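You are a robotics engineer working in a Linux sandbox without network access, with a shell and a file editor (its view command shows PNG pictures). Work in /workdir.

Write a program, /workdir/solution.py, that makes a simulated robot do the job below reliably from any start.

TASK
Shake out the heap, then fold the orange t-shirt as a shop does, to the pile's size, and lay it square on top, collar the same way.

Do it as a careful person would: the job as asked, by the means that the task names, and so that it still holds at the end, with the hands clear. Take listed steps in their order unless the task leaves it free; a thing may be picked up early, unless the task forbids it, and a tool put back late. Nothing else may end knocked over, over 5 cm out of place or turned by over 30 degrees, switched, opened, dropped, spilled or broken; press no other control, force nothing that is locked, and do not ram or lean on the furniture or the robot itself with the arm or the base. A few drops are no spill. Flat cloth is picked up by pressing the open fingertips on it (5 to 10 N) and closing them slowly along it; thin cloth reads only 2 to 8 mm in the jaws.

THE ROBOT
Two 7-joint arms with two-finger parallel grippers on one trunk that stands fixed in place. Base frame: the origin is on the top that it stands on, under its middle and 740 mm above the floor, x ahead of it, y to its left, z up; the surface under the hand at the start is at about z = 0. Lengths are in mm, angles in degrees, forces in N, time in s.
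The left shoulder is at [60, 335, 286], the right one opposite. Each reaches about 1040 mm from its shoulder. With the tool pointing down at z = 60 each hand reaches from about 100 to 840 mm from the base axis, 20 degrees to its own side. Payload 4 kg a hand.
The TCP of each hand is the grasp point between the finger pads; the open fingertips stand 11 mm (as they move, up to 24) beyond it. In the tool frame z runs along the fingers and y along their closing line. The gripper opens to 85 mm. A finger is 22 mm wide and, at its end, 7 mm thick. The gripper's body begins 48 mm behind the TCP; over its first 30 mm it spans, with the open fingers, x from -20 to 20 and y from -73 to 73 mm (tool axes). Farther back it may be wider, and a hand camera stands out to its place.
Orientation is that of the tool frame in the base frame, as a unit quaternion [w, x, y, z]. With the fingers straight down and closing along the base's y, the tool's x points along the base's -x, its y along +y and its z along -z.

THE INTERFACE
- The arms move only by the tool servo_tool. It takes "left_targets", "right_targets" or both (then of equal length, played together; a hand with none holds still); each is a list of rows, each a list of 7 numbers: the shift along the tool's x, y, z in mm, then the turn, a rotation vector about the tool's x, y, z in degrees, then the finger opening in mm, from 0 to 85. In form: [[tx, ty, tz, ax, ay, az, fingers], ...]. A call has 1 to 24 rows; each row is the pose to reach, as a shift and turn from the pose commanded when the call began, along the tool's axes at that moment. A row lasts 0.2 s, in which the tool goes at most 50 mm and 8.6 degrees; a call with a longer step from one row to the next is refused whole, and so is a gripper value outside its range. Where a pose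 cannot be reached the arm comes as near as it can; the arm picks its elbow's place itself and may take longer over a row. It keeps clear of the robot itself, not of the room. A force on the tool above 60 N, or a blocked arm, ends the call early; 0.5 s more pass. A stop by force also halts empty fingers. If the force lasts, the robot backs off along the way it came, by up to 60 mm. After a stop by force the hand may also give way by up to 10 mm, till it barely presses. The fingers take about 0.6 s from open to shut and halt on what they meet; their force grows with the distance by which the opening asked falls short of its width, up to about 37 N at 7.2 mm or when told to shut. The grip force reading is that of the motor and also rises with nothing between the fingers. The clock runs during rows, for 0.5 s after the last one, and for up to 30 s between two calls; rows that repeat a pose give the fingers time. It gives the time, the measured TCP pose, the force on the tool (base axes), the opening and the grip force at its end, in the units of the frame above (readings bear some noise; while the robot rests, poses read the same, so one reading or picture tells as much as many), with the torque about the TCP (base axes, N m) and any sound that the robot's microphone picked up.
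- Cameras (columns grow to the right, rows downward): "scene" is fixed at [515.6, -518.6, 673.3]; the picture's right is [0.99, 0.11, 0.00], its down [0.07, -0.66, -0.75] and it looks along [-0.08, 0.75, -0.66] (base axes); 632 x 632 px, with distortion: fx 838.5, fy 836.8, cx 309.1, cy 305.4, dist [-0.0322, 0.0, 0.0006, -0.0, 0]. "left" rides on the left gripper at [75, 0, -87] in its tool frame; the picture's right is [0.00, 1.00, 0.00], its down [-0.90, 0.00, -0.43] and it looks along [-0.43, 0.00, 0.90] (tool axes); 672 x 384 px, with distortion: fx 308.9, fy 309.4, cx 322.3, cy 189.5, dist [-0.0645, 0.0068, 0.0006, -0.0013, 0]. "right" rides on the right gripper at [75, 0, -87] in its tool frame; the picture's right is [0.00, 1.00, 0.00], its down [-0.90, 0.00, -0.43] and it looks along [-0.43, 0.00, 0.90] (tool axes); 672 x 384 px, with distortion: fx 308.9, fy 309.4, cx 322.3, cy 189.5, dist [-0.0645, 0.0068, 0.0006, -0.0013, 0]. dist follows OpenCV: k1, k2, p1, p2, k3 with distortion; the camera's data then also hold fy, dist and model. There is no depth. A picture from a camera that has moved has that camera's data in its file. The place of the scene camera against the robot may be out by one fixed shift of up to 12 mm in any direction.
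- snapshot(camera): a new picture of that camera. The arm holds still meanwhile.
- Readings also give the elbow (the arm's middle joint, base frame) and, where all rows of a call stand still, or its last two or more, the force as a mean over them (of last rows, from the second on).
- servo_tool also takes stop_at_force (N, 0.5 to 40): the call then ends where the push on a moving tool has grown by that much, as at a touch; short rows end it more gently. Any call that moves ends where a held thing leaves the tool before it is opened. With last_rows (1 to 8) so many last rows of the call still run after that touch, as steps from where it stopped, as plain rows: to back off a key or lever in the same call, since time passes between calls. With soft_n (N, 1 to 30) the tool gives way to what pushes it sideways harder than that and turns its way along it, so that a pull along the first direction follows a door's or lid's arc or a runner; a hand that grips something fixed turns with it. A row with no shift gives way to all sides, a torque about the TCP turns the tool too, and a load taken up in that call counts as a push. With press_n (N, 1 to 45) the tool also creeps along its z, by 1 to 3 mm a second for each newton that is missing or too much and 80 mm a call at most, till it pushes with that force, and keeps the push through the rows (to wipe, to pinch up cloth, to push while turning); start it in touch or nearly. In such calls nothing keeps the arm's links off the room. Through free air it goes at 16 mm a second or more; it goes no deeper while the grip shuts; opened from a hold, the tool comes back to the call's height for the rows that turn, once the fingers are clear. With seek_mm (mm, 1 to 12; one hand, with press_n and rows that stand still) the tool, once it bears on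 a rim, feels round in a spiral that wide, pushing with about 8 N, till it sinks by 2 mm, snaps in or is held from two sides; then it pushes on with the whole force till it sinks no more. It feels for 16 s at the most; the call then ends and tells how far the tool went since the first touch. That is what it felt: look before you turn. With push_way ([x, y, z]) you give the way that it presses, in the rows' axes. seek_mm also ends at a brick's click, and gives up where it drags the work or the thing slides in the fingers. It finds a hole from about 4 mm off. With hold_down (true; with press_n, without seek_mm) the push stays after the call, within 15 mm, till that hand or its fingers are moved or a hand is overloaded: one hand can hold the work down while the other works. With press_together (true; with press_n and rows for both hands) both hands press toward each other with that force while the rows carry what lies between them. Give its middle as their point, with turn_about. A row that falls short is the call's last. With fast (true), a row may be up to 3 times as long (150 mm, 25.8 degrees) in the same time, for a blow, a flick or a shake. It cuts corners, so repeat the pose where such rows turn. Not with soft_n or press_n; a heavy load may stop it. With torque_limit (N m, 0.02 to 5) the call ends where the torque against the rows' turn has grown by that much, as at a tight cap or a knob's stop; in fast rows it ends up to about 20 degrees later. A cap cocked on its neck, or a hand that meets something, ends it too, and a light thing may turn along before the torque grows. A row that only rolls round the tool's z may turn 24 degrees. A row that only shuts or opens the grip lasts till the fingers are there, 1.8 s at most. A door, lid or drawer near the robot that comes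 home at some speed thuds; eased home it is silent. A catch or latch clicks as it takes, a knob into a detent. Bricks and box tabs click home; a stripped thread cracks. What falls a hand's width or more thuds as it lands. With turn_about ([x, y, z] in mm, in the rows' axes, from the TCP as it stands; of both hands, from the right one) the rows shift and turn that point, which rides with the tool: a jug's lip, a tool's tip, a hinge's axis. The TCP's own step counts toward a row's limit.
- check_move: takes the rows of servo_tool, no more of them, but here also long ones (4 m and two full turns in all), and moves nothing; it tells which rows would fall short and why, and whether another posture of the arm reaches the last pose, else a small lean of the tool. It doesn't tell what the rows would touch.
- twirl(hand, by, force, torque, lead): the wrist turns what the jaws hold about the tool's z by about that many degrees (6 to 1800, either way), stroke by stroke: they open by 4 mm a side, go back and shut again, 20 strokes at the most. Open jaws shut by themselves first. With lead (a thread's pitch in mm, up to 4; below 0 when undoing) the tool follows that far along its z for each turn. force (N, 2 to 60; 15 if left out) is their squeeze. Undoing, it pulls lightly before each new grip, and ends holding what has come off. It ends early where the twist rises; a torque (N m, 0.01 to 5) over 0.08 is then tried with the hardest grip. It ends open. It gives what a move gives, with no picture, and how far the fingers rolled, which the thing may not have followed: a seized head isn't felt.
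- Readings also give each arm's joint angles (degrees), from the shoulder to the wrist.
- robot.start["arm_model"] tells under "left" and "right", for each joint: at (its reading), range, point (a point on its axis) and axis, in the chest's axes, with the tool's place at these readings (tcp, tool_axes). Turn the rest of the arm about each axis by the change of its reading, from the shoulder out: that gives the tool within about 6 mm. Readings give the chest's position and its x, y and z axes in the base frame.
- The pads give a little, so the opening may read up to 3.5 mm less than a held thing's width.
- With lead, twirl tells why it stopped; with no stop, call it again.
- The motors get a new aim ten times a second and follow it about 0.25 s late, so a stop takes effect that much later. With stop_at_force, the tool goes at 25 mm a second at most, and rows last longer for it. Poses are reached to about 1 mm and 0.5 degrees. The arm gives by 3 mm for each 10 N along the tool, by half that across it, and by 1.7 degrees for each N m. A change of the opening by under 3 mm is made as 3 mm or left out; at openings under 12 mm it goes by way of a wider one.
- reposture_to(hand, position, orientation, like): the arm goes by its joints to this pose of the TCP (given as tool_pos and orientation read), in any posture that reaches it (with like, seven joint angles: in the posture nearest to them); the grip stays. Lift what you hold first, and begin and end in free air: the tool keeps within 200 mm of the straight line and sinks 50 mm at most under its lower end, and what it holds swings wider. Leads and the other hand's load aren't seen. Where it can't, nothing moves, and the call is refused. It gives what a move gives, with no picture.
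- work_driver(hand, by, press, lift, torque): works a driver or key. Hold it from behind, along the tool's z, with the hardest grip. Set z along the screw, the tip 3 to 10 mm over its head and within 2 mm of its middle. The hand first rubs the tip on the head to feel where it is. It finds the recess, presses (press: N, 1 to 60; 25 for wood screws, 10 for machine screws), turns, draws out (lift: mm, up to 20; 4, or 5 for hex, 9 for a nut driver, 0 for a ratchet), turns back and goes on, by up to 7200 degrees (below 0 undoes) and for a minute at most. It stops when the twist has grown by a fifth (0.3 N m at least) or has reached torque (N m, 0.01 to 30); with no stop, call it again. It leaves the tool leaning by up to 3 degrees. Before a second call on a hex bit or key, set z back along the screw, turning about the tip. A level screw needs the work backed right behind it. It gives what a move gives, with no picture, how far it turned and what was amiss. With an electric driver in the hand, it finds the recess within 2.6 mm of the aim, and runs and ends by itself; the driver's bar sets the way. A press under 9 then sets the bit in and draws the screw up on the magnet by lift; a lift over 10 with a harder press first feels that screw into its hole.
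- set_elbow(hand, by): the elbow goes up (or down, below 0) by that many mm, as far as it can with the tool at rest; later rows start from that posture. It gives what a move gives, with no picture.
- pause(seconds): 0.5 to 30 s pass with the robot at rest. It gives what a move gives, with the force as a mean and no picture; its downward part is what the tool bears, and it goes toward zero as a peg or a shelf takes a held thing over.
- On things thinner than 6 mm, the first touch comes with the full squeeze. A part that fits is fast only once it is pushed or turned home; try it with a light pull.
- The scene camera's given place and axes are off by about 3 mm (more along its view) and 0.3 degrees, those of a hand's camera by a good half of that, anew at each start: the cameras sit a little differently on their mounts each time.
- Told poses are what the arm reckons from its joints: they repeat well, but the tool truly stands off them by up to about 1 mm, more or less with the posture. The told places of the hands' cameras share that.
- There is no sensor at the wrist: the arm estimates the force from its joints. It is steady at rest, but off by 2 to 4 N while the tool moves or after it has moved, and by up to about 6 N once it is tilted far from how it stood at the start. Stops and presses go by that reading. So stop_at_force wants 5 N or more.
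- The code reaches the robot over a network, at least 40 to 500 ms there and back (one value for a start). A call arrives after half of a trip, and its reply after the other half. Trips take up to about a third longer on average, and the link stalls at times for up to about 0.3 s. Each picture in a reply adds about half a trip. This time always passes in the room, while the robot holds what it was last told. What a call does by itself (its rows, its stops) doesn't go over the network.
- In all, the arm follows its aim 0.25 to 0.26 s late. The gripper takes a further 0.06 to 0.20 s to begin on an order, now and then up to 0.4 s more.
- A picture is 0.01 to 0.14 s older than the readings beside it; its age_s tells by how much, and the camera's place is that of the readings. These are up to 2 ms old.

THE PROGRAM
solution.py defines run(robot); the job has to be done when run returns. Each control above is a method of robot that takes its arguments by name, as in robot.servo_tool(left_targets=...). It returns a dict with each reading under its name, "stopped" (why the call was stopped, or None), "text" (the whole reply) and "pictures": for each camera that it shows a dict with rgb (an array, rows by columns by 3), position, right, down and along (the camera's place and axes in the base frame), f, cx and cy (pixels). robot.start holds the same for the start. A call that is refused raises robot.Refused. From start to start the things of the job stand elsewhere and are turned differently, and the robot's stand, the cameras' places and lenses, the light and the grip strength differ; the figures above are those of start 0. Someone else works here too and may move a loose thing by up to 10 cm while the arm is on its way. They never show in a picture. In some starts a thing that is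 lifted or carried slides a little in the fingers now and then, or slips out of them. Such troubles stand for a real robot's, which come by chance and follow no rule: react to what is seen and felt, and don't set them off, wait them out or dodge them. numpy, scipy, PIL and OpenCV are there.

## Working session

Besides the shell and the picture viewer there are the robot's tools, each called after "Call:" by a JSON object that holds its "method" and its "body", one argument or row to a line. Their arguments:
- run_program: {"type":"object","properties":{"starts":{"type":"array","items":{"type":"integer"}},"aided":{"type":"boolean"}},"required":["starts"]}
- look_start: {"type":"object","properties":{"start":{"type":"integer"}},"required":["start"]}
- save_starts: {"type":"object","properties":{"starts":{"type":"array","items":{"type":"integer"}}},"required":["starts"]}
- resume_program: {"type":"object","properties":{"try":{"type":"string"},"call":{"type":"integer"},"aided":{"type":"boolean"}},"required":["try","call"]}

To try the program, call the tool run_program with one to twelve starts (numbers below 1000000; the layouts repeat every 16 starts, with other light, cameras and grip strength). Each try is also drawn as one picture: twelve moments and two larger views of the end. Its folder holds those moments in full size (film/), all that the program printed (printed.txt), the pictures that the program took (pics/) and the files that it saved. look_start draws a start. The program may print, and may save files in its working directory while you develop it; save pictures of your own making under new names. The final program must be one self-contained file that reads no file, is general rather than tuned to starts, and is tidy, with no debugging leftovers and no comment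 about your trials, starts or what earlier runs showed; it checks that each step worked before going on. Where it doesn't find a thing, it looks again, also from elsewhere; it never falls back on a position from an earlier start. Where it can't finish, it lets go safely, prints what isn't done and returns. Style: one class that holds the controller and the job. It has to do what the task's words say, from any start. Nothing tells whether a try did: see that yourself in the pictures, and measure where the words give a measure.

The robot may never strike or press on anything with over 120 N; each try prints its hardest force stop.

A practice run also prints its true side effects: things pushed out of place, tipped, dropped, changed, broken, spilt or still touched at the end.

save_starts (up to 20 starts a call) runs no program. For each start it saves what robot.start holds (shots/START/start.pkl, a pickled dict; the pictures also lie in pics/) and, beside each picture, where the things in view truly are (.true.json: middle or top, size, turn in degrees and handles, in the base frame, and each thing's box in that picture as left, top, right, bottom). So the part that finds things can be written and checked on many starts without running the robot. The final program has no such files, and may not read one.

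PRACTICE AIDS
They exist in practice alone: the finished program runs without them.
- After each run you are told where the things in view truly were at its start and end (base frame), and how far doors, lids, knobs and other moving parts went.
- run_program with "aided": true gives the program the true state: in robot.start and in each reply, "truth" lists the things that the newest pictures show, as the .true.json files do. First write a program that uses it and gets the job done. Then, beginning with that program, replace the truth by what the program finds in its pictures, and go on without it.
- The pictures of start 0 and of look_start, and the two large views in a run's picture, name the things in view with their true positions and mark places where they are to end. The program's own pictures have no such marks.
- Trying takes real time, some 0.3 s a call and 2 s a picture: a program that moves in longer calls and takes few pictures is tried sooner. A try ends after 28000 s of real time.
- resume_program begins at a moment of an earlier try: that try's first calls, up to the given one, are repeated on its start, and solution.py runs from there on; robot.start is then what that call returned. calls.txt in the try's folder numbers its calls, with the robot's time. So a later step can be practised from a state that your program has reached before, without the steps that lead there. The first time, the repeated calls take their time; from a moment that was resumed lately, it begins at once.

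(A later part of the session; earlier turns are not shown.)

View /tmp/g0.png

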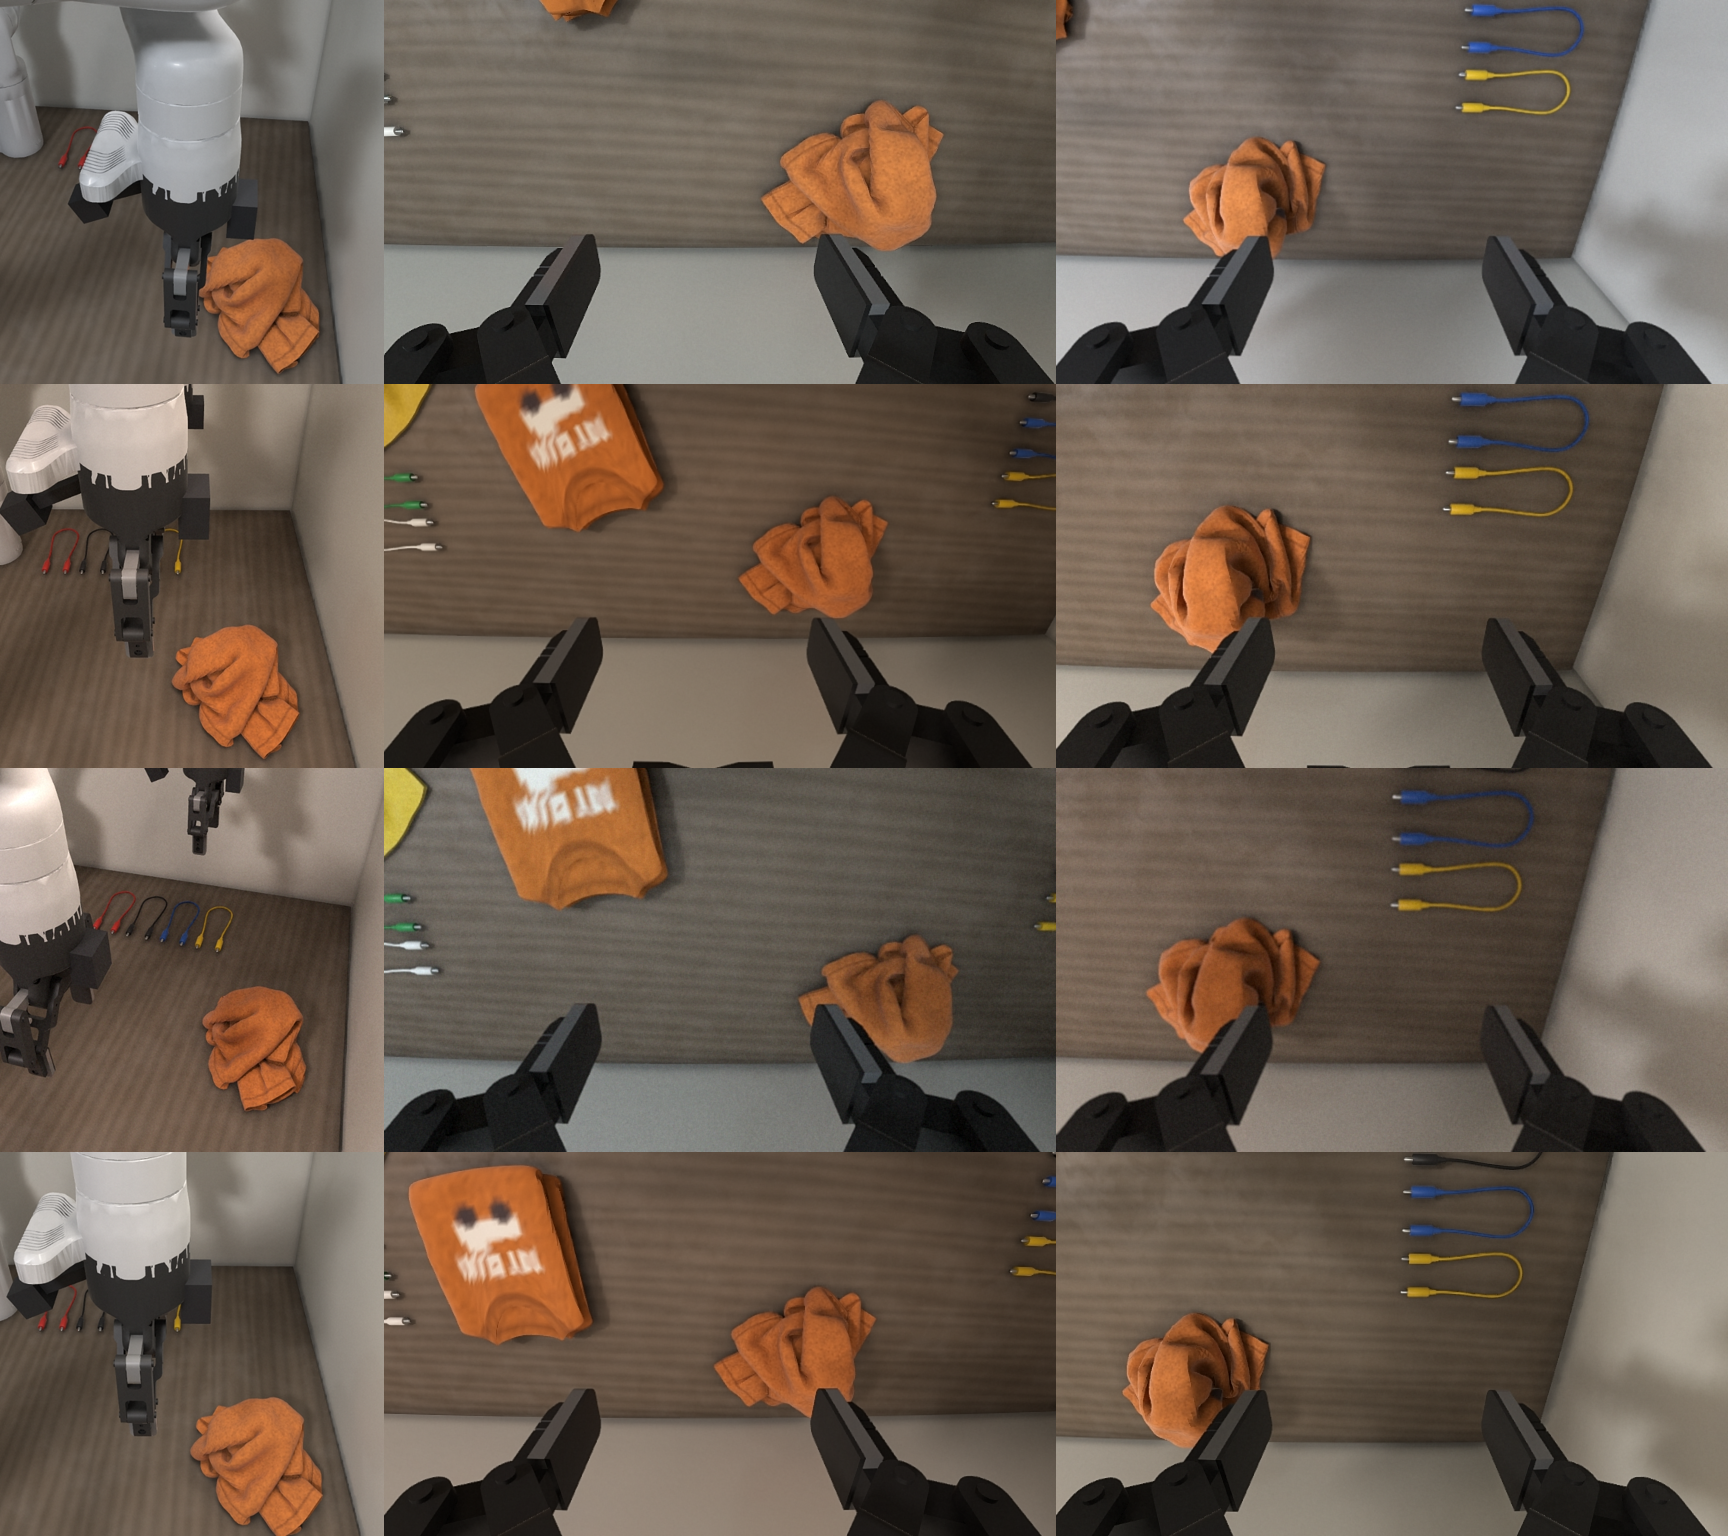

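View /tmp/g2.png

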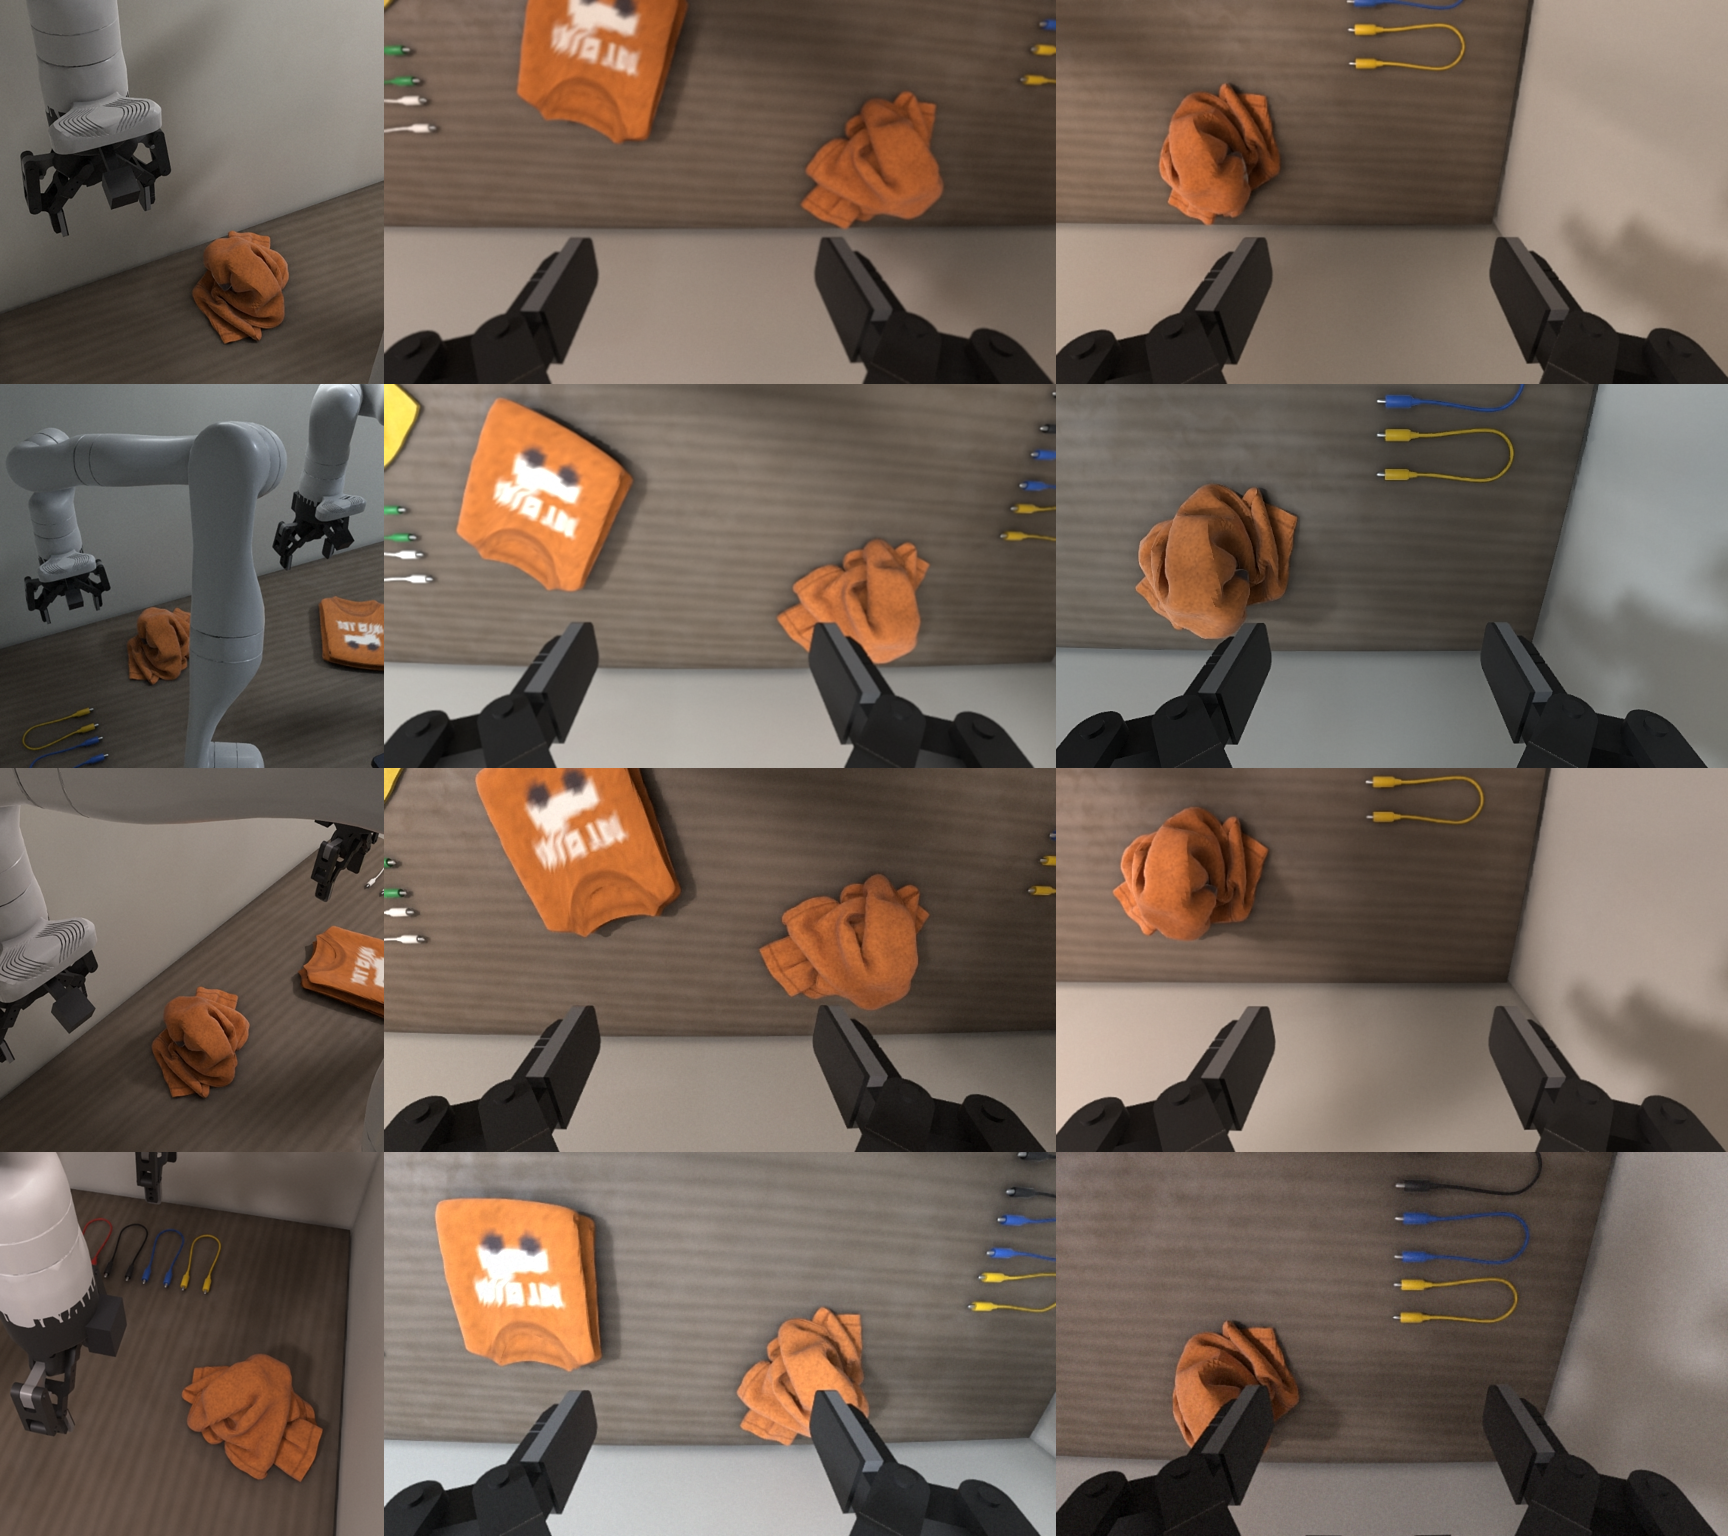

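```bash
cd /workdir && python3 -c "
import pickle,json,numpy as np
for s in range(16):
    seen={}
    for c in ['scene','left','right']:
        t=json.load(open(f'shots/{s}/pics/000_{c}.true.json'))
        for o in t['things']:
            o=dict(o); o.pop('box',None)
            seen[json.dumps(o)]=o
    d=pickle.load(open(f'shots/{s}/start.pkl','rb'))
    L=list(seen.values())
    h=[o for o in L if o['name']=='orange t-shirt'][0]
    v=np.subtract(h['neck'],h['centre'])
    p=[(o['centre'][:2],o['yaw']) for o in L if o['name'].startswith('folded') and o['centre'][2]>20]
    y=[o['centre'][:2] for o in L if o['name']=='yellow plug']
    oth=[(o['name'],o['centre']) for o in L if not any(k in o['name'] for k in ['plug','lead','t-shirt'])]
    print(s,'heap',h['centre'][:2],round(np.degrees(np.arctan2(v[1],v[0]))),'pile',p,'yel',max(y) if y else None,oth,'cam',d['pictures']['scene']['position'],d['pictures']['scene']['along'].round(2), d['pictures']['scene']['f'],d['chest position'])
"; python3 -c "
import importlib
for m in ['numpy','scipy','cv2','PIL','mujoco','torch','matplotlib','numba','sklearn','skimage']:
    try: print(m, importlib.import_module(m).__version__)
    except Exception as e: print(m,'no')
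"; which gcc g++ cc clang
```

```text
0 heap [576.0, -36.0] -23 pile [([269.0, -360.0], -57.0)] yel [436.0, 276.0] [] cam [ 515.6 -518.6  673.3] [-0.08  0.75 -0.66] 838.5 [0.0, 0.1, 286.0]
1 heap [531.0, -15.0] -22 pile [([360.0, -370.0], -71.0)] yel [436.0, 276.0] [] cam [ 456.8 -507.7  677. ] [-0.    0.75 -0.66] 838.5 [-0.0, -0.0, 285.8]
2 heap [597.0, 95.0] -34 pile [([346.0, -325.0], -81.0)] yel [486.0, 326.0] [] cam [ 618.9 -437.2  689.2] [-0.19  0.71 -0.67] 838.5 [-0.2, 0.1, 285.9]
3 heap [562.0, -39.0] -27 pile [([427.0, -438.0], -86.0)] yel [436.0, 276.0] [] cam [ 470.7 -477.7  658.1] [-0.01  0.74 -0.67] 838.5 [0.1, -0.0, 285.9]
4 heap [557.0, -21.0] -18 pile [([298.0, -408.0], -95.0)] yel [436.0, 276.0] [] cam [ 496.2 -460.2  678.8] [-0.07  0.71 -0.7 ] 838.5 [0.2, 0.1, 285.9]
5 heap [561.0, 62.0] -13 pile [([435.0, -417.0], -105.0)] yel [436.0, 276.0] [] cam [ 254.6 -589.2  551.8] [ 0.27  0.84 -0.47] 838.5 [0.2, -0.0, 285.9]
6 heap [513.0, -63.0] 3 pile [([288.0, -421.0], -65.0)] yel [436.0, 226.0] [] cam [  11.4 -800.8  753.2] [ 0.44  0.74 -0.51] 838.5 [0.0, 0.1, 285.8]
7 heap [602.0, 296.0] -2 pile [([319.0, -172.0], -100.0)] yel [486.0, 526.0] [] cam [ 423.7 -211.6  805.1] [ 0.13  0.65 -0.74] 838.5 [0.1, 0.0, 285.8]
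8 heap [470.0, 251.0] -3 pile [([310.0, -152.0], -110.0)] yel [336.0, 476.0] [] cam [-13.9 571.1 749.6] [ 0.68 -0.31 -0.66] 838.5 [0.1, -0.0, 285.9]
9 heap [544.0, 249.0] -22 pile [([396.0, -211.0], -121.0)] yel [436.0, 476.0] [] cam [-242.3  513.9  946. ] [ 0.7  -0.29 -0.65] 838.5 [0.1, 0.0, 285.7]
10 heap [466.0, 149.0] -32 pile [([331.0, -203.0], -73.0)] yel [386.0, 426.0] [] cam [141.3 523.1 794.4] [ 0.46 -0.49 -0.74] 801.6 [-0.0, -0.2, 285.7]
11 heap [603.0, -19.0] 6 pile [([463.0, -404.0], -95.0)] yel [486.0, 226.0] [] cam [ 587.1 -374.5  738.4] [-0.12  0.54 -0.83] 838.5 [-0.0, 0.1, 286.0]
12 heap [536.0, -18.0] -9 pile [([342.0, -460.0], -100.0)] yel [436.0, 226.0] [] cam [ 313.6 -530.6  600.1] [ 0.22  0.8  -0.56] 838.5 [0.1, 0.0, 285.9]
13 heap [574.0, 130.0] -21 pile [([433.0, -255.0], -55.0)] yel [486.0, 426.0] [] cam [ 482.  -465.4  625.9] [-0.01  0.84 -0.55] 838.5 [0.0, -0.0, 285.9]
14 heap [513.0, -9.0] -24 pile [([368.0, -376.0], -105.0)] yel [436.0, 276.0] [] cam [ 448.2 -562.   588.3] [ 0.01  0.84 -0.54] 838.5 [-0.1, -0.0, 285.7]
15 heap [545.0, 68.0] 7 pile [([384.0, -376.0], -118.0)] yel [436.0, 276.0] [] cam [ 369.5 -529.6  532.8] [ 0.13  0.88 -0.45] 838.5 [0.0, -0.1, 285.9]
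numpy 2.3.5
scipy 1.16.1
cv2 4.12.0
PIL 12.3.0
mujoco 3.10.0
torch no
matplotlib no
numba no
sklearn no
skimage nowhich: no gcc in (/usr/local/sbin:/usr/local/bin:/usr/sbin:/usr/bin:/sbin:/bin)
which: no g++ in (/usr/local/sbin:/usr/local/bin:/usr/sbin:/usr/bin:/sbin:/bin)
which: no cc in (/usr/local/sbin:/usr/local/bin:/usr/sbin:/usr/bin:/sbin:/bin)
which: no clang in (/usr/local/sbin:/usr/local/bin:/usr/sbin:/usr/bin:/sbin:/bin)
```

```bash
mkdir -p /workdir/dev && cd /workdir && cat > dev/base.py <<'EOF'
import time, pickle
import numpy as np, cv2
from scipy.spatial.transform import Rotation as Rot, Slerp

HANDS = ("left", "right")
DOWN = Rot.from_quat([0, 1, 0, 0])

def ori(yaw=0.0, pitch=0.0, roll=0.0):
    """pitch>0: fingers point ahead (+x at yaw 0); roll>0: fingers point to +y"""
    return Rot.from_euler("z", yaw, degrees=True) * Rot.from_euler("x", roll, degrees=True) * Rot.from_euler("y", -pitch, degrees=True) * DOWN

class Base:
    def __init__(s, robot):
        s.r = robot
        s.last = robot.start
        s.pos, s.rot, s.gap = {}, {}, {}
        for h in HANDS:
            s.sync(h)
            w = s.last[h + "_width"]
            s.gap[h] = 0.0 if s.last[h + "_grasp_force"] > 10 else min(85.0, w)
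        s.n = 0
        s.t0 = time.time()
    def sync(s, h):
        s.pos[h] = np.array(s.last[h + "_tool_pos"], float)
        q = s.last[h + "_orientation"]
        s.rot[h] = Rot.from_quat([q[1], q[2], q[3], q[0]])
    def log(s, tag=""):
        l = s.last
        print(f"[{time.time()-s.t0:.0f}s t={l['clock']}] {tag}", *[f"{h[0].upper()} {l[h+'_tool_pos']} F{l[h+'_ft_force']} w{l[h+'_width']} g{l[h+'_grasp_force']}" for h in HANDS], l["stopped"] or "", flush=True)
    def play(s, paths, **kw):
        n = max(len(p) for p in paths.values())
        for i in range(0, n, 24):
            args = {}
            ends = {}
            for h, p in paths.items():
                p = list(p) + [p[-1]] * (n - len(p))
                inv = s.rot[h].inv()
                args[h + "_targets"] = [[*map(float, inv.apply(np.asarray(q) - s.pos[h])), *map(float, (inv * r).as_rotvec(degrees=True)), float(g)] for q, r, g in p[i:i + 24]]
                ends[h] = p[min(i + 24, n) - 1]
            s.last = s.r.servo_tool(**args, **kw)
            for h, (q, r, g) in ends.items():
                s.pos[h], s.rot[h], s.gap[h] = np.array(q, float), r, g
                if s.last["stopped"] or "press_n" in kw or np.linalg.norm(s.pos[h] - s.last[h + "_tool_pos"]) > 8:
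                    s.sync(h)
            if s.last["stopped"]:
                s.log("STOP")
                return False
        return True
    def line(s, goals, step=40.0, turn=8.0, rows=1, start=None):
        st = start or {h: (s.pos[h], s.rot[h], s.gap[h]) for h in goals}
        G = {}
        for h, g in goals.items():
            g = list(g) + [None] * (3 - len(g))
            G[h] = [st[h][k] if g[k] is None else g[k] for k in range(3)]
            rows = max(rows, int(np.ceil(np.linalg.norm(np.subtract(G[h][0], st[h][0])) / step)), int(np.ceil(np.degrees((st[h][1].inv() * G[h][1]).magnitude()) / turn)))
        out = {}
        for h, (p, r, g) in G.items():
            p0, r0, g0 = st[h]
            v = (r0.inv() * r).as_rotvec()
            out[h] = [(p0 + (np.asarray(p, float) - p0) * t, r0 * Rot.from_rotvec(v * t), g0 + (g - g0) * t) for t in np.arange(1, rows + 1) / rows]
        return out
    def move(s, step=40.0, turn=8.0, rows=1, left=None, right=None, **kw):
        goals = {h: g for h, g in (("left", left), ("right", right)) if g is not None}
        return s.play(s.line(goals, step, turn, rows), **kw)
    def via(s, pts, step=40.0, turn=8.0, **kw):
        out = {h: [] for h in pts[0]}
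        st = None
        for g in pts:
            l = s.line(g, step, turn, 1, st)
            st = {h: l[h][-1] for h in l}
            for h in l: out[h] += l[h]
        return s.play(out, **kw)
    def snap(s, cam, tag=None):
        r = s.r.snapshot(camera=cam)
        p = r["pictures"][cam]
        s.n += 1
        t = [o for o in (r.get("truth") or []) if isinstance(o, dict) and o.get("name") == "orange t-shirt"]
        if t: print("  truth", {k: v for k, v in t[0].items() if k not in ("name", "box")})
        return p
EOF
cat > dev/mk.sh <<'EOF'
#!/bin/bash
cat /workdir/dev/base.py "$@" > /workdir/solution.py
EOF
chmod +x dev/mk.sh
cat > dev/e1.py <<'EOF'
def run(robot):
    import os, sys
    print(os.getcwd(), sys.version)
    b = Base(robot)
    b.move(left=([300, 150, 520], ori(0, -25)), right=([300, -300, 520], ori(0, -25)))
    b.log(); print(b.last["text"]); print(b.last.keys(), list(b.last["pictures"]))
    for c in ("left", "right", "scene"):
        b.snap(c); b.log()
    r = robot.snapshot(camera="right")
    print(r.get("truth"))
EOF
dev/mk.sh dev/e1.py
```

```text
(no output)
```

Call:
{"method": "run_program", "body": {
  "starts": [0],
  "aided": true
}}

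```text
start 0: the program ran to its end; ended at 6 s after 5 calls; force stops 0; side effects: none; picture: runs/003_start0/film.png
truly, at the start (base frame, mm): orange t-shirt middle [576.0, -36.0, 32.0], its own corners (two of the hem, then the upper outer ends) [[497.0, -29.0, 1.0], [570.0, -32.0, 1.0], [611.0, -141.0, 1.0], [532.0, 48.0, 1.0]], the middle of its top edge [656.0, -70.0, 5.0], 21% lying open; yellow plug middle [436.0, 276.0, 6.0], turned -179.0 degrees; yellow plug middle [394.0, 276.0, 6.0], turned -1.0 degrees; blue plug middle [361.0, 276.0, 6.0], turned -179.0 degrees; folded orange t-shirt middle [269.0, -360.0, 31.0], turned -57.0 degrees; blue plug middle [319.0, 276.0, 6.0], turned -1.0 degrees; folded orange t-shirt middle [274.0, -355.0, 10.0], turned -60.0 degrees; black plug middle [286.0, 276.0, 6.0], turned -179.0 degrees; yellow lead middle [415.0, 358.0, 3.0]; blue lead middle [340.0, 358.0, 3.0]; red plug middle [211.0, 276.0, 6.0], turned -179.0 degrees; black lead middle [265.0, 358.0, 3.0]; red plug middle [169.0, 276.0, 6.0], turned -1.0 degrees
truly, at the end (base frame, mm): orange t-shirt middle [576.0, -36.0, 32.0], its own corners (two of the hem, then the upper outer ends) [[497.0, -29.0, 1.0], [570.0, -32.0, 1.0], [611.0, -141.0, 1.0], [532.0, 48.0, 1.0]], the middle of its top edge [656.0, -70.0, 5.0], 21% lying open; folded orange t-shirt middle [269.0, -360.0, 31.0], turned -57.0 degrees
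low a turn about the tool's z of: [350.0, -10.0]
chest position: [0.0, 0.1, 286.0]
chest axes: [[1.0, 0.0, 0.0], [0.0, 1.0, 0.0], [0.0, 0.0, 1.0]]
dict_keys(['stopped', 'text', 'clock', 'left_tool_pos', 'left_orientation', 'left_ft_force', 'left_moment', 'left_width', 'left_grasp_force', 'left_joint angles', 'left_elbow', 'left hand out of reach, approached as far as the arm can', 'right_tool_pos', 'right_orientation', 'right_ft_force', 'right_moment', 'right_width', 'right_grasp_force', 'right_joint angles', 'right_elbow', 'right hand out of reach, approached as far as the arm can', "left joints allow a turn about the tool's z of", "right joints allow a turn about the tool's z of", 'chest position', 'chest axes', 'truth', 'pictures']) []
  truth {'centre': [576.0, -36.0, 32.0], 'corners': [[483.0, 28.0, 4.0], [607.0, -160.0, 9.0], [669.0, -93.0, 2.0], [519.0, 72.0, 3.0]], 'top_z': 111.0, 'own_corners': [[497.0, -29.0, 1.0], [570.0, -32.0, 1.0], [611.0, -141.0, 1.0], [532.0, 48.0, 1.0]], 'lies_open': 0.21, 'neck': [656.0, -70.0, 5.0]}
[6s t=3.1]  L [338.6, 149.5, 466.7] F[-0.9, -1.0, -3.2] w85.2 g0.1 R [352.5, -281.7, 457.1] F[-0.4, -0.7, -0.2] w85.2 g0.1 
  truth {'centre': [576.0, -36.0, 32.0], 'corners': [[483.0, 28.0, 4.0], [607.0, -160.0, 9.0], [669.0, -93.0, 2.0], [519.0, 72.0, 3.0]], 'top_z': 111.0, 'own_corners': [[497.0, -29.0, 1.0], [570.0, -32.0, 1.0], [611.0, -141.0, 1.0], [532.0, 48.0, 1.0]], 'lies_open': 0.21, 'neck': [656.0, -70.0, 5.0]}
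[7s t=3.1]  L [338.6, 149.5, 466.7] F[-0.9, -1.0, -3.2] w85.2 g0.1 R [352.5, -281.7, 457.1] F[-0.4, -0.7, -0.2] w85.2 g0.1 
  truth {'centre': [576.0, -36.0, 32.0], 'corners': [[483.0, 28.0, 4.0], [607.0, -160.0, 9.0], [669.0, -93.0, 2.0], [519.0, 72.0, 3.0]], 'top_z': 111.0, 'own_corners': [[497.0, -29.0, 1.0], [570.0, -32.0, 1.0], [611.0, -141.0, 1.0], [532.0, 48.0, 1.0]], 'lies_open': 0.21, 'neck': [656.0, -70.0, 5.0]}
[9s t=3.1]  L [338.6, 149.5, 466.7] F[-0.9, -1.0, -3.2] w85.2 g0.1 R [352.5, -281.7, 457.1] F[-0.4, -0.7, -0.2] w85.2 g0.1 
[{'name': 'orange t-shirt', 'centre': [576.0, -36.0, 32.0], 'corners': [[483.0, 28.0, 4.0], [607.0, -160.0, 9.0], [669.0, -93.0, 2.0], [519.0, 72.0, 3.0]], 'top_z': 111.0, 'own_corners': [[497.0, -29.0, 1.0], [570.0, -32.0, 1.0], [611.0, -141.0, 1.0], [532.0, 48.0, 1.0]], 'lies_open': 0.21, 'neck': [656.0, -70.0, 5.0]}, {'name': 'folded orange t-shirt', 'centre': [269.0, -360.0, 31.0], 'size': [189.0, 229.0, 21.0], 'yaw': -57.0, 'tilt': 0, 'foot_top_z': [21.0, 42.0]}]
```

```bash
cd /workdir; ls -R runs/003_start0 | head -60; cat runs/003_start0/calls.txt; head -24 runs/003_start0/printed.txt | cut -c1-500
```

```text
runs/003_start0:
calls.txt
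film
film.png
pics
printed.txt
solution.py

runs/003_start0/film:
00_0s.png
01_0s.png
02_0s.png
03_5s.png
04_5s.png
05_5s.png
06_5s.png
07_5s.png
08_5s.png
09_6s.png
10_6s.png
11_6s.png

runs/003_start0/pics:
000_left.json
000_left.png
000_right.json
000_right.png
000_scene.json
000_scene.png
002_left.json
002_left.png
003_right.json
003_right.png
004_scene.json
004_scene.png
005_right.json
005_right.png
1 3.1 s servo_tool
2 3.5 s snapshot
3 4.0 s snapshot
4 4.6 s snapshot
5 5.2 s snapshot
/workdir/runs/003_start0 3.13.15 (main, Aug  5 2026, 12:25:43) [GCC 15.3.0]
[4s t=3.1]  L [338.6, 149.5, 466.7] F[-0.9, -1.0, -3.2] w85.2 g0.1 R [352.5, -281.7, 457.1] F[-0.4, -0.7, -0.2] w85.2 g0.1 
clock: 3.1
left_tool_pos: [338.6, 149.5, 466.7]
left_orientation: [-0.151, 0.002, 0.988, -0.001]
left_ft_force: [-0.9, -1.0, -3.2]
left_moment: [0.13, 0.08, -0.1]
left_width: 85.2
left_grasp_force: 0.1
left_joint angles: [-0.9, 18.9, -42.8, 61.7, 1.3, 117.3, 138.8]
left_elbow: [192.0, 338.8, 685.1]
left hand out of reach, approached as far as the arm can: row 6 (row 6: joint 6 at its end (1 is at the shoulder); short by 9.0 mm and 1.0 degrees)
right_tool_pos: [352.5, -281.7, 457.1]
right_orientation: [-0.155, -0.001, 0.988, 0.001]
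right_ft_force: [-0.4, -0.7, -0.2]
right_moment: [0.31, -0.15, -0.05]
right_width: 85.2
right_grasp_force: 0.1
right_joint angles: [-22.8, 15.0, -42.3, 68.2, 4.4, 117.5, 161.5]
right_elbow: [154.0, -376.9, 693.0]
right hand out of reach, approached as far as the arm can: row 6 (row 6: joint 6 at its end (1 is at the shoulder); short by 8.0 mm and 1.0 degrees)
left joints allow a turn about the tool's z of: [40.0, -320.0]
right joints allow a turn about the tool's z of: [350.0, -10.0]
chest position: [0.0, 0.1, 286.0]
```

View /workdir/runs/003_start0/film.png

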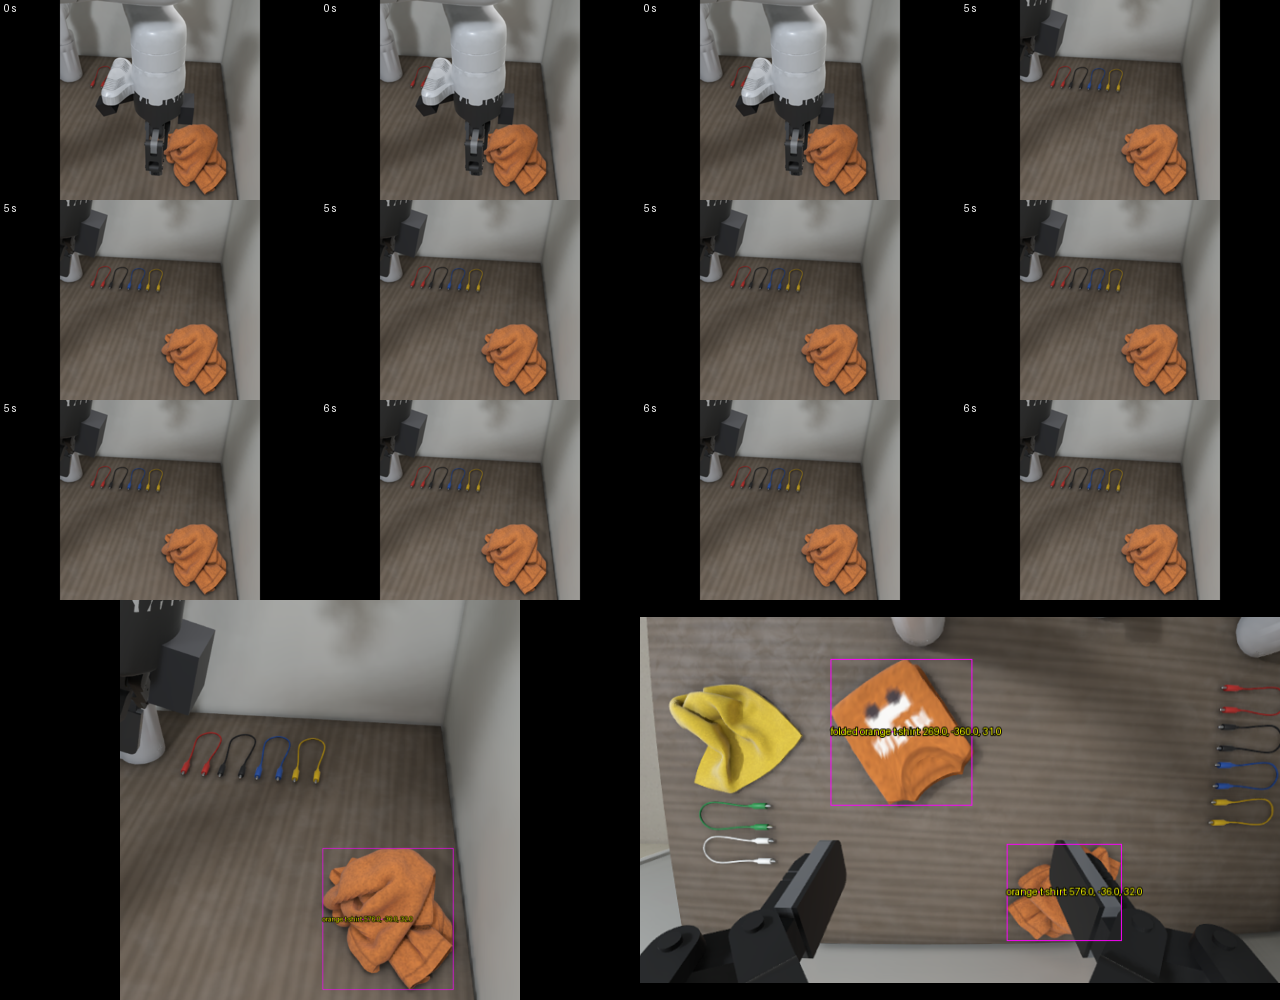

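```bash
cd /workdir && cat > dev/vis.py <<'EOF'
import json, glob, sys, numpy as np, cv2
from PIL import Image
def load(path):
    p = json.load(open(path[:-4] + ".json"))
    p = {k: (np.array(v, float) if isinstance(v, list) else v) for k, v in p.items()}
    p["rgb"] = np.array(Image.open(path).convert("RGB"))
    return p
def project(p, P):
    d = np.asarray(P, float) - p["position"]
    z = d @ p["along"]
    zz = np.maximum(z, 1e-3)
    x, y = d @ p["right"] / zz, d @ p["down"] / zz
    k1, k2, p1, p2, k3 = p["dist"]
    r2 = x * x + y * y
    bad = (z < 1) | (r2 > 3)
    r2 = np.minimum(r2, 3)
    s = 1 + k1 * r2 + k2 * r2 ** 2 + k3 * r2 ** 3
    u = p["f"] * (x * s + 2 * p1 * x * y + p2 * (r2 + 2 * x * x)) + p["cx"]
    v = p["fy"] * (y * s + p1 * (r2 + 2 * y * y) + 2 * p2 * x * y) + p["cy"]
    return np.where(bad, -99, u), np.where(bad, -99, v)
def ortho(p, x=(-100, 760), y=(-600, 500), z=3, res=1.5, grid=True):
    X, Y = np.meshgrid(np.arange(x[1], x[0], -res), np.arange(y[1], y[0], -res), indexing="ij")
    u, v = project(p, np.stack([X, Y, np.full_like(X, z)], -1))
    im = cv2.remap(p["rgb"], u.astype(np.float32), v.astype(np.float32), cv2.INTER_CUBIC)
    if grid:
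        for gx in range(int(np.ceil(x[0] / 100)) * 100, x[1], 100):
            r = int((x[1] - gx) / res)
            cv2.putText(im, str(gx), (0, r + 4), 0, 0.35, (0, 255, 255))
            for gy in range(int(np.ceil(y[0] / 100)) * 100, y[1], 100):
                c = int((y[1] - gy) / res)
                cv2.drawMarker(im, (c, r), (0, 255, 255), cv2.MARKER_CROSS, 4)
                cv2.putText(im, str(gy), (c - 12, 10), 0, 0.35, (0, 255, 255))
    return im
def sheet(ims, cols, out="/tmp/v.png"):
    h = max(i.shape[0] for i in ims); w = max(i.shape[1] for i in ims)
    rows = -(-len(ims) // cols)
    W = np.zeros((rows * h, min(cols, len(ims)) * w, 3), np.uint8)
    for k, i in enumerate(ims):
        W[k // cols * h:k // cols * h + i.shape[0], k % cols * w:k % cols * w + i.shape[1]] = i
    Image.fromarray(W).save(out)
if __name__ == "__main__":
    import argparse
    a = argparse.ArgumentParser()
    a.add_argument("run"); a.add_argument("sel", nargs="*"); a.add_argument("-c", type=int, default=3); a.add_argument("-r", type=float, default=2.0)
    a.add_argument("-x", type=int, nargs=2, default=(-50, 740)); a.add_argument("-y", type=int, nargs=2, default=(-450, 450)); a.add_argument("-z", type=float, default=3); a.add_argument("-w", type=int, default=450)
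    a = a.parse_args()
    d = sorted(glob.glob(f"/workdir/runs/{a.run}*"))[-1]
    ims = []
    for s in a.sel:
        o = s.startswith("o")
        for f in sorted(glob.glob(f"{d}/pics/{s.lstrip('o')}*.png")):
            if "/000_" in f and "000" not in s: continue
            p = load(f)
            im = ortho(p, a.x, a.y, a.z, a.r) if o else cv2.resize(p["rgb"], None, fx=a.w / p["rgb"].shape[1], fy=a.w / p["rgb"].shape[1], interpolation=cv2.INTER_AREA)
            cv2.putText(im, f.split("/")[-1][:-4], (30, im.shape[0] - 6), 0, 0.5, (255, 255, 0))
            ims.append(im)
    sheet(ims, a.c)
EOF
cat > dev/kin.py <<'EOF'
import pickle, numpy as np
from scipy.spatial.transform import Rotation as Rot
from scipy.optimize import least_squares
from base import ori
M = pickle.load(open('/workdir/shots/0/start.pkl','rb'))['arm_model']
def fk(h, q):
    m = M[h]; R = np.eye(3); t = np.zeros(3); pts = []
    for a, p, ax, qq in zip(m['at'], m['point'], m['axis'], q):
        p = np.array(p); pts.append(R @ p + t + [0,0,286])
        r = Rot.from_rotvec(np.array(ax) * np.radians(qq - a)).as_matrix()
        t = t + R @ (p - r @ p); R = R @ r
    return R @ m['tcp'] + t + [0,0,286], R @ np.array(m['tool_axes']).T, pts
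def ik(h, p, r, q0=None):
    q0 = np.array(M[h]['at']) if q0 is None else q0
    def f(q):
        P, R, pts = fk(h, q)
        return np.r_[P - p, 300 * Rot.from_matrix(R @ r.as_matrix().T).as_rotvec(), 0.002 * (q - q0)[:6], 0.003*(710-pts[3][2])]
    rg = np.array(M[h]['range']).T.copy(); rg[:, 6] = [-400, 400]
    s = least_squares(f, q0, bounds=rg)
    return s.x, np.linalg.norm(s.fun[:6])
if __name__ == "__main__":
    for h, p, o in [('left',[300,150,500],(0,0)),('left',[300,150,600],(0,0)),('left',[400,250,550],(0,0)),('left',[400,250,650],(0,30)),('right',[400,-250,550],(0,0)),('right',[611,-141,10],(0,0)),('right',[611,-141,10],(90,0)),('right',[611,-141,10],(-90,0)),('left',[532,48,10],(0,0)),('left',[532,48,10],(90,0)),
        ('left',[100,100,10],(0,0)),('right',[100,-100,10],(0,0)),('left',[0,100,10],(0,0)),('right',[0,-100,10],(0,0)),('right',[270,-400,50],(0,0)),('left',[350,-400,50],(0,0)),('left',[450,-300,50],(0,0)),('right',[500,350,10],(0,0)),('right',[400,450,10],(0,0)),('left',[400,550,10],(0,0))]:
        q, e = ik(h, np.array(p, float), ori(*o)); print(h, p, o, q.round(), round(e, 1))
EOF
cd dev && python3 kin.py && python3 vis.py 003 o002 o003 -c 2 -r 1.6 -y -900 600 -x -150 740
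```

```text
left [300, 150, 500] (0, 0) [ -4.   2. -42.  69.   1. 109. 142.] 0.0
left [300, 150, 600] (0, 0) [ -1.   2. -39.  56.   1. 117. 142.] 43.3
left [400, 250, 550] (0, 0) [ 12.   9.  -1.  53.   0. 117. 167.] 10.9
left [400, 250, 650] (0, 30) [-12.  -4. -28.  51.   7. 104. 166.] 0.0
right [400, -250, 550] (0, 0) [ 12.   9.  -1.  53.   0. 117. 167.] 10.9
right [611, -141, 10] (0, 0) [ 17.  55.  -4.  76.   4.  49. 158.] 0.0
right [611, -141, 10] (90, 0) [ 17.  55.  -4.  76.   4.  49. 248.] 0.0
right [611, -141, 10] (-90, 0) [17. 55. -4. 76.  4. 49. 68.] 0.0
left [532, 48, 10] (0, 0) [ 29.  52.  -2.  84.   2.  44. 147.] 0.0
left [532, 48, 10] (90, 0) [29. 52. -2. 84.  2. 44. 57.] 0.0
left [100, 100, 10] (0, 0) [ 43.  50. -54. 145.  89.  38.   6.] 0.1
right [100, -100, 10] (0, 0) [ 43.  50. -54. 145.  89.  38.   6.] 0.1
left [0, 100, 10] (0, 0) [ 90.  36. -19. 145.  88.  11. -14.] 0.0
right [0, -100, 10] (0, 0) [ 88.  37. -22. 145.  88.  13. -14.] 0.0
right [270, -400, 50] (0, 0) [-67.  58. -81. 145.  77.  59. 109.] 1.1
left [350, -400, 50] (0, 0) [  71.   84.  137.    2. -136.   92.  111.] 37.2
left [450, -300, 50] (0, 0) [  60.   84.  133.    2. -133.   96.  121.] 6.3
right [500, 350, 10] (0, 0) [  59.   88.  136.    2. -136.   87.  122.] 52.4
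right [400, 450, 10] (0, 0) [  69.   88.  137.    2. -136.   82.  113.] 81.0
left [400, 550, 10] (0, 0) [-34.  41.  -2. 115.   3.  25. 210.] 0.0
```

View /tmp/v.png

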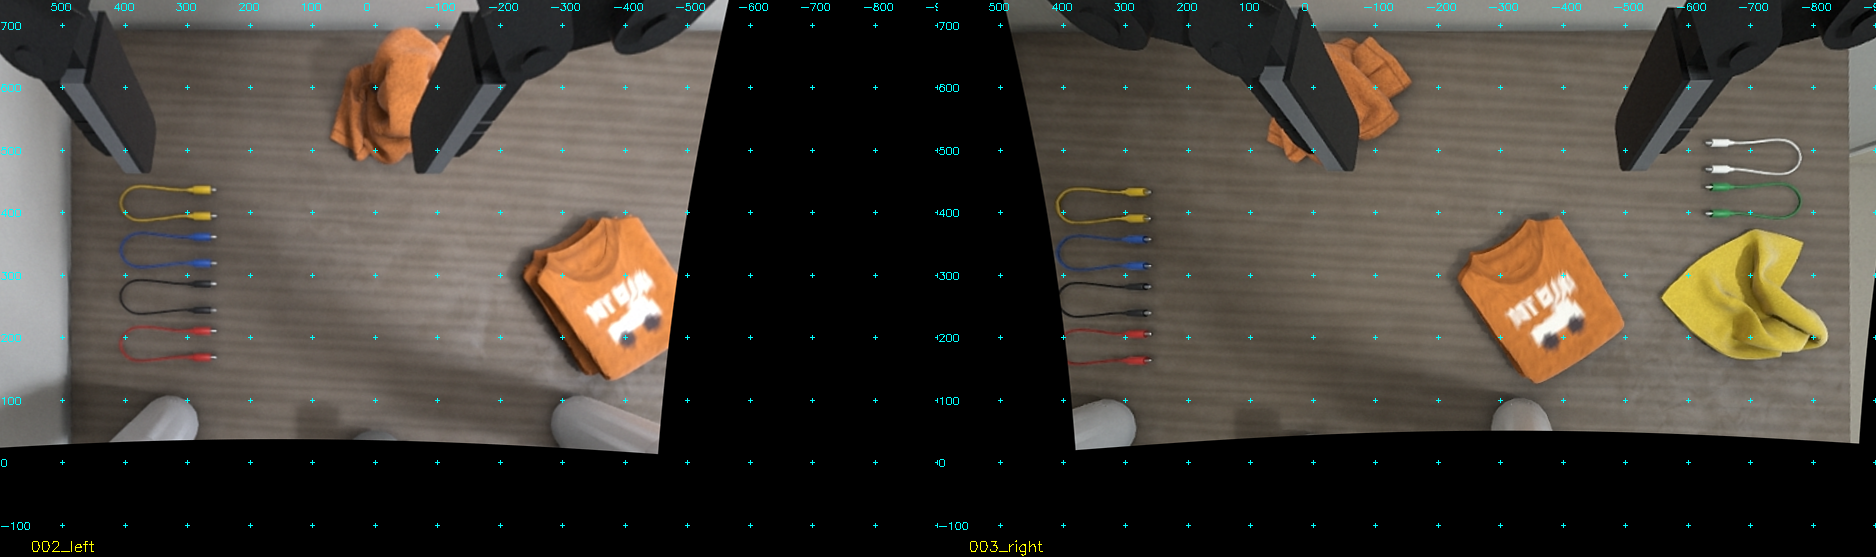

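```bash
cd /workdir && cat > dev/e2.py <<'EOF'
def run(robot):
    b = Base(robot)
    L = np.array([545., 48, 0]); R = np.array([618., -128, 0]); Z = np.array([0, 0, 1.])
    b.move(left=(L + 150 * Z, ori(60), 40), right=(R + 150 * Z, ori(-45), 40)); b.log("above")
    b.move(left=(L + 35 * Z,), right=(R + 35 * Z,)); b.log("near")
    b.snap("left"); b.snap("right")
    b.move(left=(None,), right=(None,), rows=8, press_n=7); b.log("press")
    print(b.last["text"])
    b.move(left=(None, None, 0), right=(None, None, 0), rows=8, press_n=7); b.log("shut")
    b.snap("left"); b.snap("right")
    b.move(left=(L + 150 * Z,), right=(R + 150 * Z,), step=30); b.log("lift")
    b.snap("scene")
    b.move(left=([450, 120, 500], ori(90)), right=([450, -120, 500], ori(-90))); b.log("up")
    b.snap("scene")
    for w in (180, 220, 250):
        b.move(left=([450, w, 500],), right=([450, -w, 500],), step=15); b.log("spread")
        b.snap("left")
    b.snap("right"); b.snap("scene")
EOF
dev/mk.sh dev/e2.py
```

```text
(no output)
```

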